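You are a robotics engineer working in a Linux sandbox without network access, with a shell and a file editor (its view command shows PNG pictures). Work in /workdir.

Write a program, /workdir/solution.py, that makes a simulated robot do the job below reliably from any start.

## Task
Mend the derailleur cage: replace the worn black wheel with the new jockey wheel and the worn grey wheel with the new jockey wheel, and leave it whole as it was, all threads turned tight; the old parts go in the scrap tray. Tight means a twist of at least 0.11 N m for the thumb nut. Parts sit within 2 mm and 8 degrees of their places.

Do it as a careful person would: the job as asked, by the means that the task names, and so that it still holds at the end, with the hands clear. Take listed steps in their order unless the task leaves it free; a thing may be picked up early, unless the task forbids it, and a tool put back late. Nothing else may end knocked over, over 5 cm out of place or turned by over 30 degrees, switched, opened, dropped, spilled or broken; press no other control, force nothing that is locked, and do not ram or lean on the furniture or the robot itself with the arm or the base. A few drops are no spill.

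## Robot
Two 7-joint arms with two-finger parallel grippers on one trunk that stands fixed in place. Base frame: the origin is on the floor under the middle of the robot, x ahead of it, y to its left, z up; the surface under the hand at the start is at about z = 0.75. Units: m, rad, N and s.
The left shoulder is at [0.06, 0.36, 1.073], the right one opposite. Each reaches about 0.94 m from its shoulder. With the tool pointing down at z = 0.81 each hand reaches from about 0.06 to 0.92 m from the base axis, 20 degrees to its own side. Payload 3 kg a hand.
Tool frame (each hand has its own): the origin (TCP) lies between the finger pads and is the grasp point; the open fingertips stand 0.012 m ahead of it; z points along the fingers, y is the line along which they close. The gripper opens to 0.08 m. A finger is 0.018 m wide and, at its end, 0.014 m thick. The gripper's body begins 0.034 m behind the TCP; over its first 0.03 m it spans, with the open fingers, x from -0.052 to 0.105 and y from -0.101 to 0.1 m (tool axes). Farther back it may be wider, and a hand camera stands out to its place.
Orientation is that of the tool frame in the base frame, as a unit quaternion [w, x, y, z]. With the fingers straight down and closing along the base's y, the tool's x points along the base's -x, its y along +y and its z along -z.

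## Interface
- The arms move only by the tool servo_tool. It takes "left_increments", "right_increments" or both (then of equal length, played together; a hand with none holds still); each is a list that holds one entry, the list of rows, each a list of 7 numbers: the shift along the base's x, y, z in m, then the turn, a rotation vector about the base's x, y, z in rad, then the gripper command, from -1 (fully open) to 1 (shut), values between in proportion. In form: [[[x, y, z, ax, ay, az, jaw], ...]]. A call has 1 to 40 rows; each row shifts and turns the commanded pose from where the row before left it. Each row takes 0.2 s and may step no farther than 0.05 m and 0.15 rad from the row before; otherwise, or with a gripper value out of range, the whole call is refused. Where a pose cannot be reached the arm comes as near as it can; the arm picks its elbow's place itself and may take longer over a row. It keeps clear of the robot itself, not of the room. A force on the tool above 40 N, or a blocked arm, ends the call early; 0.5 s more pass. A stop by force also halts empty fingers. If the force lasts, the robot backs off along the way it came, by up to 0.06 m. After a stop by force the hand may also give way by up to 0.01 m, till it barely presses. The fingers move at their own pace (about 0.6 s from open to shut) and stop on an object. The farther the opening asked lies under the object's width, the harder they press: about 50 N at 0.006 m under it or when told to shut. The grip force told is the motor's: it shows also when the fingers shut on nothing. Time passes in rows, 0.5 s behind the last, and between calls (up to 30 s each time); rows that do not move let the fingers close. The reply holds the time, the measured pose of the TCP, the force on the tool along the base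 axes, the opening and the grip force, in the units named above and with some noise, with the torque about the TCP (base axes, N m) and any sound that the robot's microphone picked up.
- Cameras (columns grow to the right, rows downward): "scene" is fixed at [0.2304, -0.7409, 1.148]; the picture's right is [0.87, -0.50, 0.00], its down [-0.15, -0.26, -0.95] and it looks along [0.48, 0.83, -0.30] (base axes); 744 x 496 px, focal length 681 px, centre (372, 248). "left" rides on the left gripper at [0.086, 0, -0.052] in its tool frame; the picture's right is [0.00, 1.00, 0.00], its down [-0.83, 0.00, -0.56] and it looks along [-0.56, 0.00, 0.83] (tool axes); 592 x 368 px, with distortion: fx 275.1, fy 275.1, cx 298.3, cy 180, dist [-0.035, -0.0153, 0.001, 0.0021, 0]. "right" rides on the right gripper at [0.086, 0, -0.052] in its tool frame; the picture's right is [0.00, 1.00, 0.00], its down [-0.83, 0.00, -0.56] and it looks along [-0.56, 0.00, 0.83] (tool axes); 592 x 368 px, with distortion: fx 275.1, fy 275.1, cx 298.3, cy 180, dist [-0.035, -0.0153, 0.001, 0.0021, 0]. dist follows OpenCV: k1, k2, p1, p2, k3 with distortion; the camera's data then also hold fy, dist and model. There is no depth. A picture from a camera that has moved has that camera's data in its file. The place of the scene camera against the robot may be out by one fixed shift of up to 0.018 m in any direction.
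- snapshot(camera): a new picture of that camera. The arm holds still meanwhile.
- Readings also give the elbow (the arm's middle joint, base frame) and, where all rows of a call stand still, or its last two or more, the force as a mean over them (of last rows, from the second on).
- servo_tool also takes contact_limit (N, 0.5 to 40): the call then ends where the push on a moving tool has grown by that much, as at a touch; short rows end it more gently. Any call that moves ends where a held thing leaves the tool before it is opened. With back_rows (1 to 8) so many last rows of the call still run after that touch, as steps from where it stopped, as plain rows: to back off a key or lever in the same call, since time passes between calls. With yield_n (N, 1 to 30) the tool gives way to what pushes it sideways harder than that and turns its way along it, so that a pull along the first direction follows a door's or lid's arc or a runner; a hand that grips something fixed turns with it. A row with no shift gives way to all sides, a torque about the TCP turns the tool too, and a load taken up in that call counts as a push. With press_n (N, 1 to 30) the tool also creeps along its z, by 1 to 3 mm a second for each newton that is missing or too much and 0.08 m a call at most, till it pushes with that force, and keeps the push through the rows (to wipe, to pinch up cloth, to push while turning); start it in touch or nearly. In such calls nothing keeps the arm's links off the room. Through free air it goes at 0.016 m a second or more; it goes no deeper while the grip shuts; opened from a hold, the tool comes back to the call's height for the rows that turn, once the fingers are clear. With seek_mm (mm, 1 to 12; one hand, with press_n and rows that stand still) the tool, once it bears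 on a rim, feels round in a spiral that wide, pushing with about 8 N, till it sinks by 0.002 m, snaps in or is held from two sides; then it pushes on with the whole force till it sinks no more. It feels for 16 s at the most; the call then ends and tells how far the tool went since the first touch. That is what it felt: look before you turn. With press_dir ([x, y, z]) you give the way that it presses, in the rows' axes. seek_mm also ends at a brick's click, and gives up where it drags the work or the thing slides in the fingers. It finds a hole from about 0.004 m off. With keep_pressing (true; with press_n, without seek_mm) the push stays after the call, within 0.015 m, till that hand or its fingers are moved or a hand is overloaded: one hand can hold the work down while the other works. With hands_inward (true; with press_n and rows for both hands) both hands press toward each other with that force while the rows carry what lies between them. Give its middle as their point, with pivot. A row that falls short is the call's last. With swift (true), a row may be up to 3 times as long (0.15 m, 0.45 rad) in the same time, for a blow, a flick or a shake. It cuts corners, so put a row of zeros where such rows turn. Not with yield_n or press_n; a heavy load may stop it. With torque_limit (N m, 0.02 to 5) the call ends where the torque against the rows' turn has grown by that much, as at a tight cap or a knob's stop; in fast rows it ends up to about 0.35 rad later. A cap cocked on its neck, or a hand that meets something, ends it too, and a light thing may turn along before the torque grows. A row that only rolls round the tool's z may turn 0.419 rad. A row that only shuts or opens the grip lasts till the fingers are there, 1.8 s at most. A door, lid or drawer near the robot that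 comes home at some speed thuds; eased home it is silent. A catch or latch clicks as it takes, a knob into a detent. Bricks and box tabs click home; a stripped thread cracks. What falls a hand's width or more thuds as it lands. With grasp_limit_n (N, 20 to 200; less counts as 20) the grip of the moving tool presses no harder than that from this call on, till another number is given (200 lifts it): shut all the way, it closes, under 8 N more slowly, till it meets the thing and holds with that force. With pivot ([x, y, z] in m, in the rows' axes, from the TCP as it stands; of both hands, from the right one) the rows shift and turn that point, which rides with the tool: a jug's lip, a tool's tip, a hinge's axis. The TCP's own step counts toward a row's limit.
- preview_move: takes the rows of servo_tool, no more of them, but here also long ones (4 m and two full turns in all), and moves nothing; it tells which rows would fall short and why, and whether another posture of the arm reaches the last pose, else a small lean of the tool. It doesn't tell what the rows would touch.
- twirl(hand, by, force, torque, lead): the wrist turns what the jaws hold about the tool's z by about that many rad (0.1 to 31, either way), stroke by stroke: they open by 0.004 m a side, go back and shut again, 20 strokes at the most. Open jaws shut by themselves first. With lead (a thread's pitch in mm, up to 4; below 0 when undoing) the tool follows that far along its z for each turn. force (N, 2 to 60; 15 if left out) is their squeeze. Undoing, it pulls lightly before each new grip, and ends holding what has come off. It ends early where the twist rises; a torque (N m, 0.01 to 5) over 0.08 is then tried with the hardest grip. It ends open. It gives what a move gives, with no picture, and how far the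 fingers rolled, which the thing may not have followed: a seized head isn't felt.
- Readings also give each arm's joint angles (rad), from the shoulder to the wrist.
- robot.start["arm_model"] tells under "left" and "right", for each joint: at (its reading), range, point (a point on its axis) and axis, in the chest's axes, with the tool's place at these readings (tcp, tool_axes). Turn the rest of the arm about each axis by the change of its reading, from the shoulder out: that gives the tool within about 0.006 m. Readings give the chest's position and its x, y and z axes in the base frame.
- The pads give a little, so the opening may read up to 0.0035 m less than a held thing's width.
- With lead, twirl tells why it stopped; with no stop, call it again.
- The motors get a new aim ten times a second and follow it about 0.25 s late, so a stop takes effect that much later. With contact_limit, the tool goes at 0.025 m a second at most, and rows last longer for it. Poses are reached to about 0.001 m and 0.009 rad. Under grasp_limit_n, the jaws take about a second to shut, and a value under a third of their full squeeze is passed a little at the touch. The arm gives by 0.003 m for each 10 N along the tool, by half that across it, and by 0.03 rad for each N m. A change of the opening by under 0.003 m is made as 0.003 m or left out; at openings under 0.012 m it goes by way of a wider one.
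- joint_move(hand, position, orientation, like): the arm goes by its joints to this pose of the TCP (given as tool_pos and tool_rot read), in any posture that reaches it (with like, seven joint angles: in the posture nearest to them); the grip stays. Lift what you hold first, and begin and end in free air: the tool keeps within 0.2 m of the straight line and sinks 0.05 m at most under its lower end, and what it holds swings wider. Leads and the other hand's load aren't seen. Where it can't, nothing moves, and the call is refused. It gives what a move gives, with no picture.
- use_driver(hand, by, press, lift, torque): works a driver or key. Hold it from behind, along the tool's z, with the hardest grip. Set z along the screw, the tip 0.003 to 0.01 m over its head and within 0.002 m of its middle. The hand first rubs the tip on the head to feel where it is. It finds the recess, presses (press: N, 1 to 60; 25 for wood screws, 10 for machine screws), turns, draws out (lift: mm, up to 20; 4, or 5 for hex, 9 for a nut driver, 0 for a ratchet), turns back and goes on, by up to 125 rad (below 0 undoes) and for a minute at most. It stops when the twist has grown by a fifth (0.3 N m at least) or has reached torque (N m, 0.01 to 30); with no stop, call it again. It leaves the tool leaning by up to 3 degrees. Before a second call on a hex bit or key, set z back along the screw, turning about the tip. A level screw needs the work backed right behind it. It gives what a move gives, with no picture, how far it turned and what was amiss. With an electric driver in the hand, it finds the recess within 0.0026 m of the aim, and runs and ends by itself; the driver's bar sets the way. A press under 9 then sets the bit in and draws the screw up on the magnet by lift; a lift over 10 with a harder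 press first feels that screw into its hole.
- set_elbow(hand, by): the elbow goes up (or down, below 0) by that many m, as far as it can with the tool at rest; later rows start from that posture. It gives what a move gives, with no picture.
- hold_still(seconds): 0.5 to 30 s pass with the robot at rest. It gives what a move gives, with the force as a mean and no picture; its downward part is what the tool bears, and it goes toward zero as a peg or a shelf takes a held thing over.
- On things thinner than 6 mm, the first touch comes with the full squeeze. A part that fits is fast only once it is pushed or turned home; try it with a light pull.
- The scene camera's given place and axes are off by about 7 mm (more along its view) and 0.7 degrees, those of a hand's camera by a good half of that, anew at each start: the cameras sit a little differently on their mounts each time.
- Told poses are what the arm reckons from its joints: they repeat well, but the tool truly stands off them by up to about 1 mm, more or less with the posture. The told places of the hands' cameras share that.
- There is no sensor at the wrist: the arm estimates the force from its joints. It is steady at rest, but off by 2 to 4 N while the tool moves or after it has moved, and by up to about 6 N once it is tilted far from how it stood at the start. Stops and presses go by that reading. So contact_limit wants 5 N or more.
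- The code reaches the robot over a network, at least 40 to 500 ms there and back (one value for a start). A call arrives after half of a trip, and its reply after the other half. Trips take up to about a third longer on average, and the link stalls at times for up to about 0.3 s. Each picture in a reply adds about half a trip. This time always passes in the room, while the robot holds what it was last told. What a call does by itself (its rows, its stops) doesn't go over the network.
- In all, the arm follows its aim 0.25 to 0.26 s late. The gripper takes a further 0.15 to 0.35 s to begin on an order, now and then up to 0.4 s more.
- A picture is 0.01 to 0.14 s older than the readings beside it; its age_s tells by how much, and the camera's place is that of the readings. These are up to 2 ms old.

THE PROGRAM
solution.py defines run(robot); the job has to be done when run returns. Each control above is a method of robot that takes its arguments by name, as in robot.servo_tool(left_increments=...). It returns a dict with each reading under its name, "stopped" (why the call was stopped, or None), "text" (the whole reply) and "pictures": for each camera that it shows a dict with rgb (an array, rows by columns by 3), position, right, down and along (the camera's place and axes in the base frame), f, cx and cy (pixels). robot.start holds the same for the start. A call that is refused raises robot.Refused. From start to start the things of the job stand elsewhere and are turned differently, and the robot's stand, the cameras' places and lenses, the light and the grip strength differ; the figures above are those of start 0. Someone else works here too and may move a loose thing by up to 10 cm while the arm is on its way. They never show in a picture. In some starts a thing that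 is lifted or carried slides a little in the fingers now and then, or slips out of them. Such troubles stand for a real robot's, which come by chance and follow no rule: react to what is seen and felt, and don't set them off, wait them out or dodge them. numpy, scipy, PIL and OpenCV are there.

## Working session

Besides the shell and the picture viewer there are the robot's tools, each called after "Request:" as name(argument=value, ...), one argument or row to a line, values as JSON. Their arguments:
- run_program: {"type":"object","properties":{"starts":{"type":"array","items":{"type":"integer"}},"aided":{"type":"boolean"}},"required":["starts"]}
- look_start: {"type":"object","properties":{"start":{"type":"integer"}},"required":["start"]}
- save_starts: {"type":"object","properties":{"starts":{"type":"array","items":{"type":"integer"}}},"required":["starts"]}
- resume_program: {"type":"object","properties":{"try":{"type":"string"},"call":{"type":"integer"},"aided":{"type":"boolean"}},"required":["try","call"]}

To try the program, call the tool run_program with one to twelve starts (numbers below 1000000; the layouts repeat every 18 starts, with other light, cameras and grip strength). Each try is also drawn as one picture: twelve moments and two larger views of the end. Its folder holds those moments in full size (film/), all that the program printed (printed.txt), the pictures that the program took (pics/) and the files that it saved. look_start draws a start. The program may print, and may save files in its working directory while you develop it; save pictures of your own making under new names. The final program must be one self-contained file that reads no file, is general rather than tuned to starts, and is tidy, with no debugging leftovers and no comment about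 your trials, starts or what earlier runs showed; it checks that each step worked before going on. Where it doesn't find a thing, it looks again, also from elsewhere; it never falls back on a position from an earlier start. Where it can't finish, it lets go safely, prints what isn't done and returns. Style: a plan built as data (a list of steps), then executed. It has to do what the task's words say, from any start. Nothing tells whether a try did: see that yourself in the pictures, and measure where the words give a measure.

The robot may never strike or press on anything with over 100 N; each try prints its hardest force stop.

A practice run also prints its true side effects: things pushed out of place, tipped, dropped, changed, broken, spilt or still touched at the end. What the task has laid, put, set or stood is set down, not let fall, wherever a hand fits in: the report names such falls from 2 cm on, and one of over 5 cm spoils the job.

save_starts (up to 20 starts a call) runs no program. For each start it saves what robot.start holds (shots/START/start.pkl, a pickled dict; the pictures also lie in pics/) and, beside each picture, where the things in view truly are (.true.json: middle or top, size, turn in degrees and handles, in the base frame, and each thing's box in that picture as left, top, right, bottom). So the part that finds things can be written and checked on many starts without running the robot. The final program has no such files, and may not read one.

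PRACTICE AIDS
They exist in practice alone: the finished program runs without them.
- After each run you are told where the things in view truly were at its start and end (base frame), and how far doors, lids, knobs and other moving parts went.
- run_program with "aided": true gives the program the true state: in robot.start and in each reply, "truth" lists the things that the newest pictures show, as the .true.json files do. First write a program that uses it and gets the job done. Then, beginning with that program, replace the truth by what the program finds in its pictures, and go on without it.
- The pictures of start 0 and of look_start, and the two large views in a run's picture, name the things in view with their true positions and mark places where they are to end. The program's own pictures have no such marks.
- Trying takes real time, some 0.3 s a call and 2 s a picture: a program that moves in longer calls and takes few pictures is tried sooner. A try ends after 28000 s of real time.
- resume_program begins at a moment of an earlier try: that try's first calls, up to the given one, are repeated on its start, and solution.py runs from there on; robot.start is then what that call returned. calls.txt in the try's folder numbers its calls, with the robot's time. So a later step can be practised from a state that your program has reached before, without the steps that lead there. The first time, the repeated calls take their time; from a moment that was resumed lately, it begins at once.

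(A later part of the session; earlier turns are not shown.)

View /workdir/tmp/v2.png

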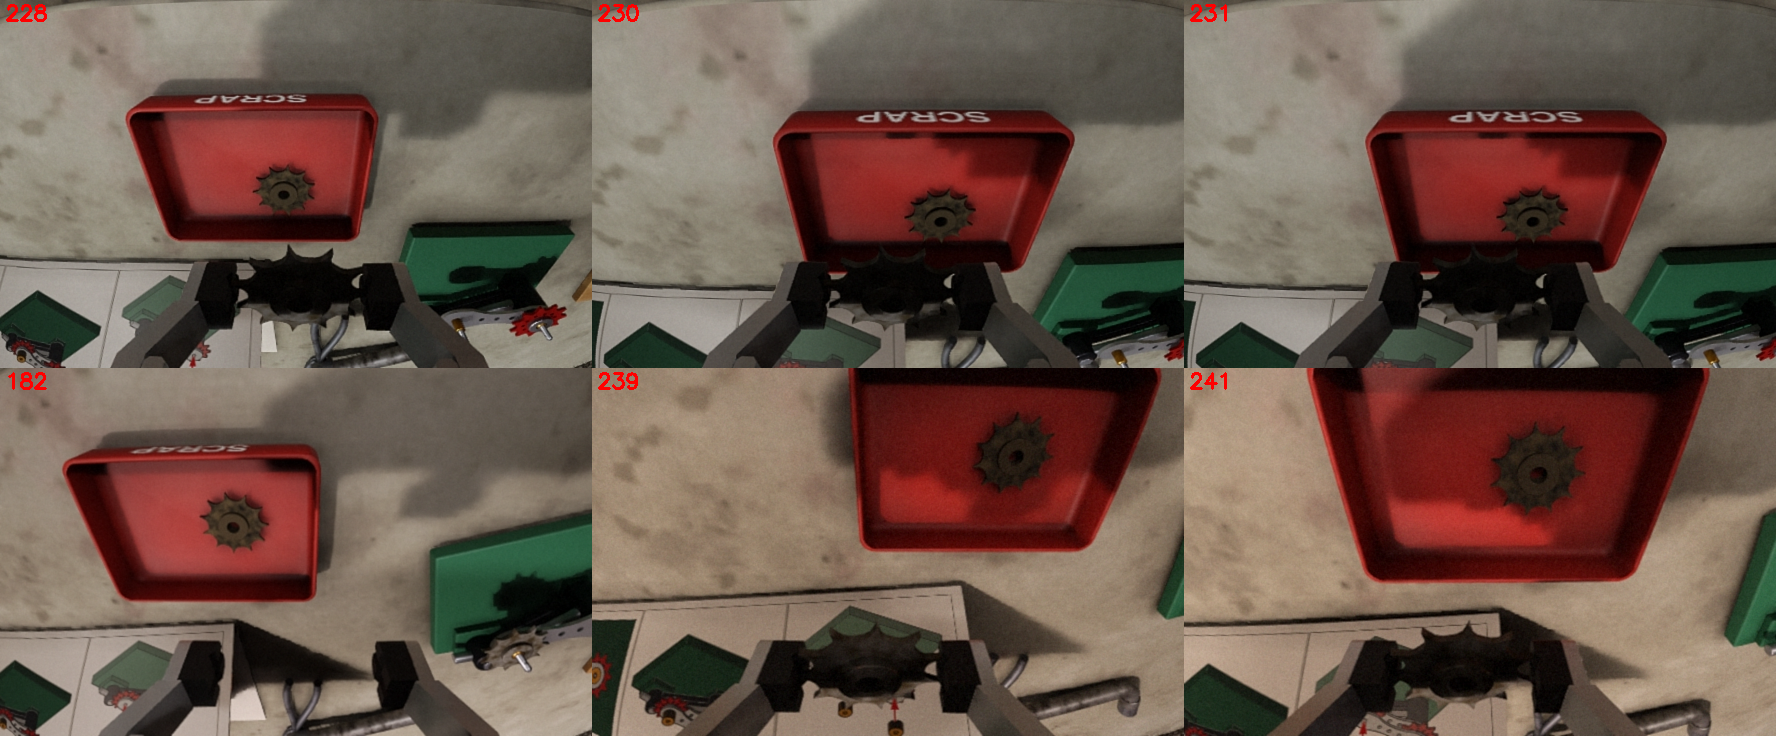

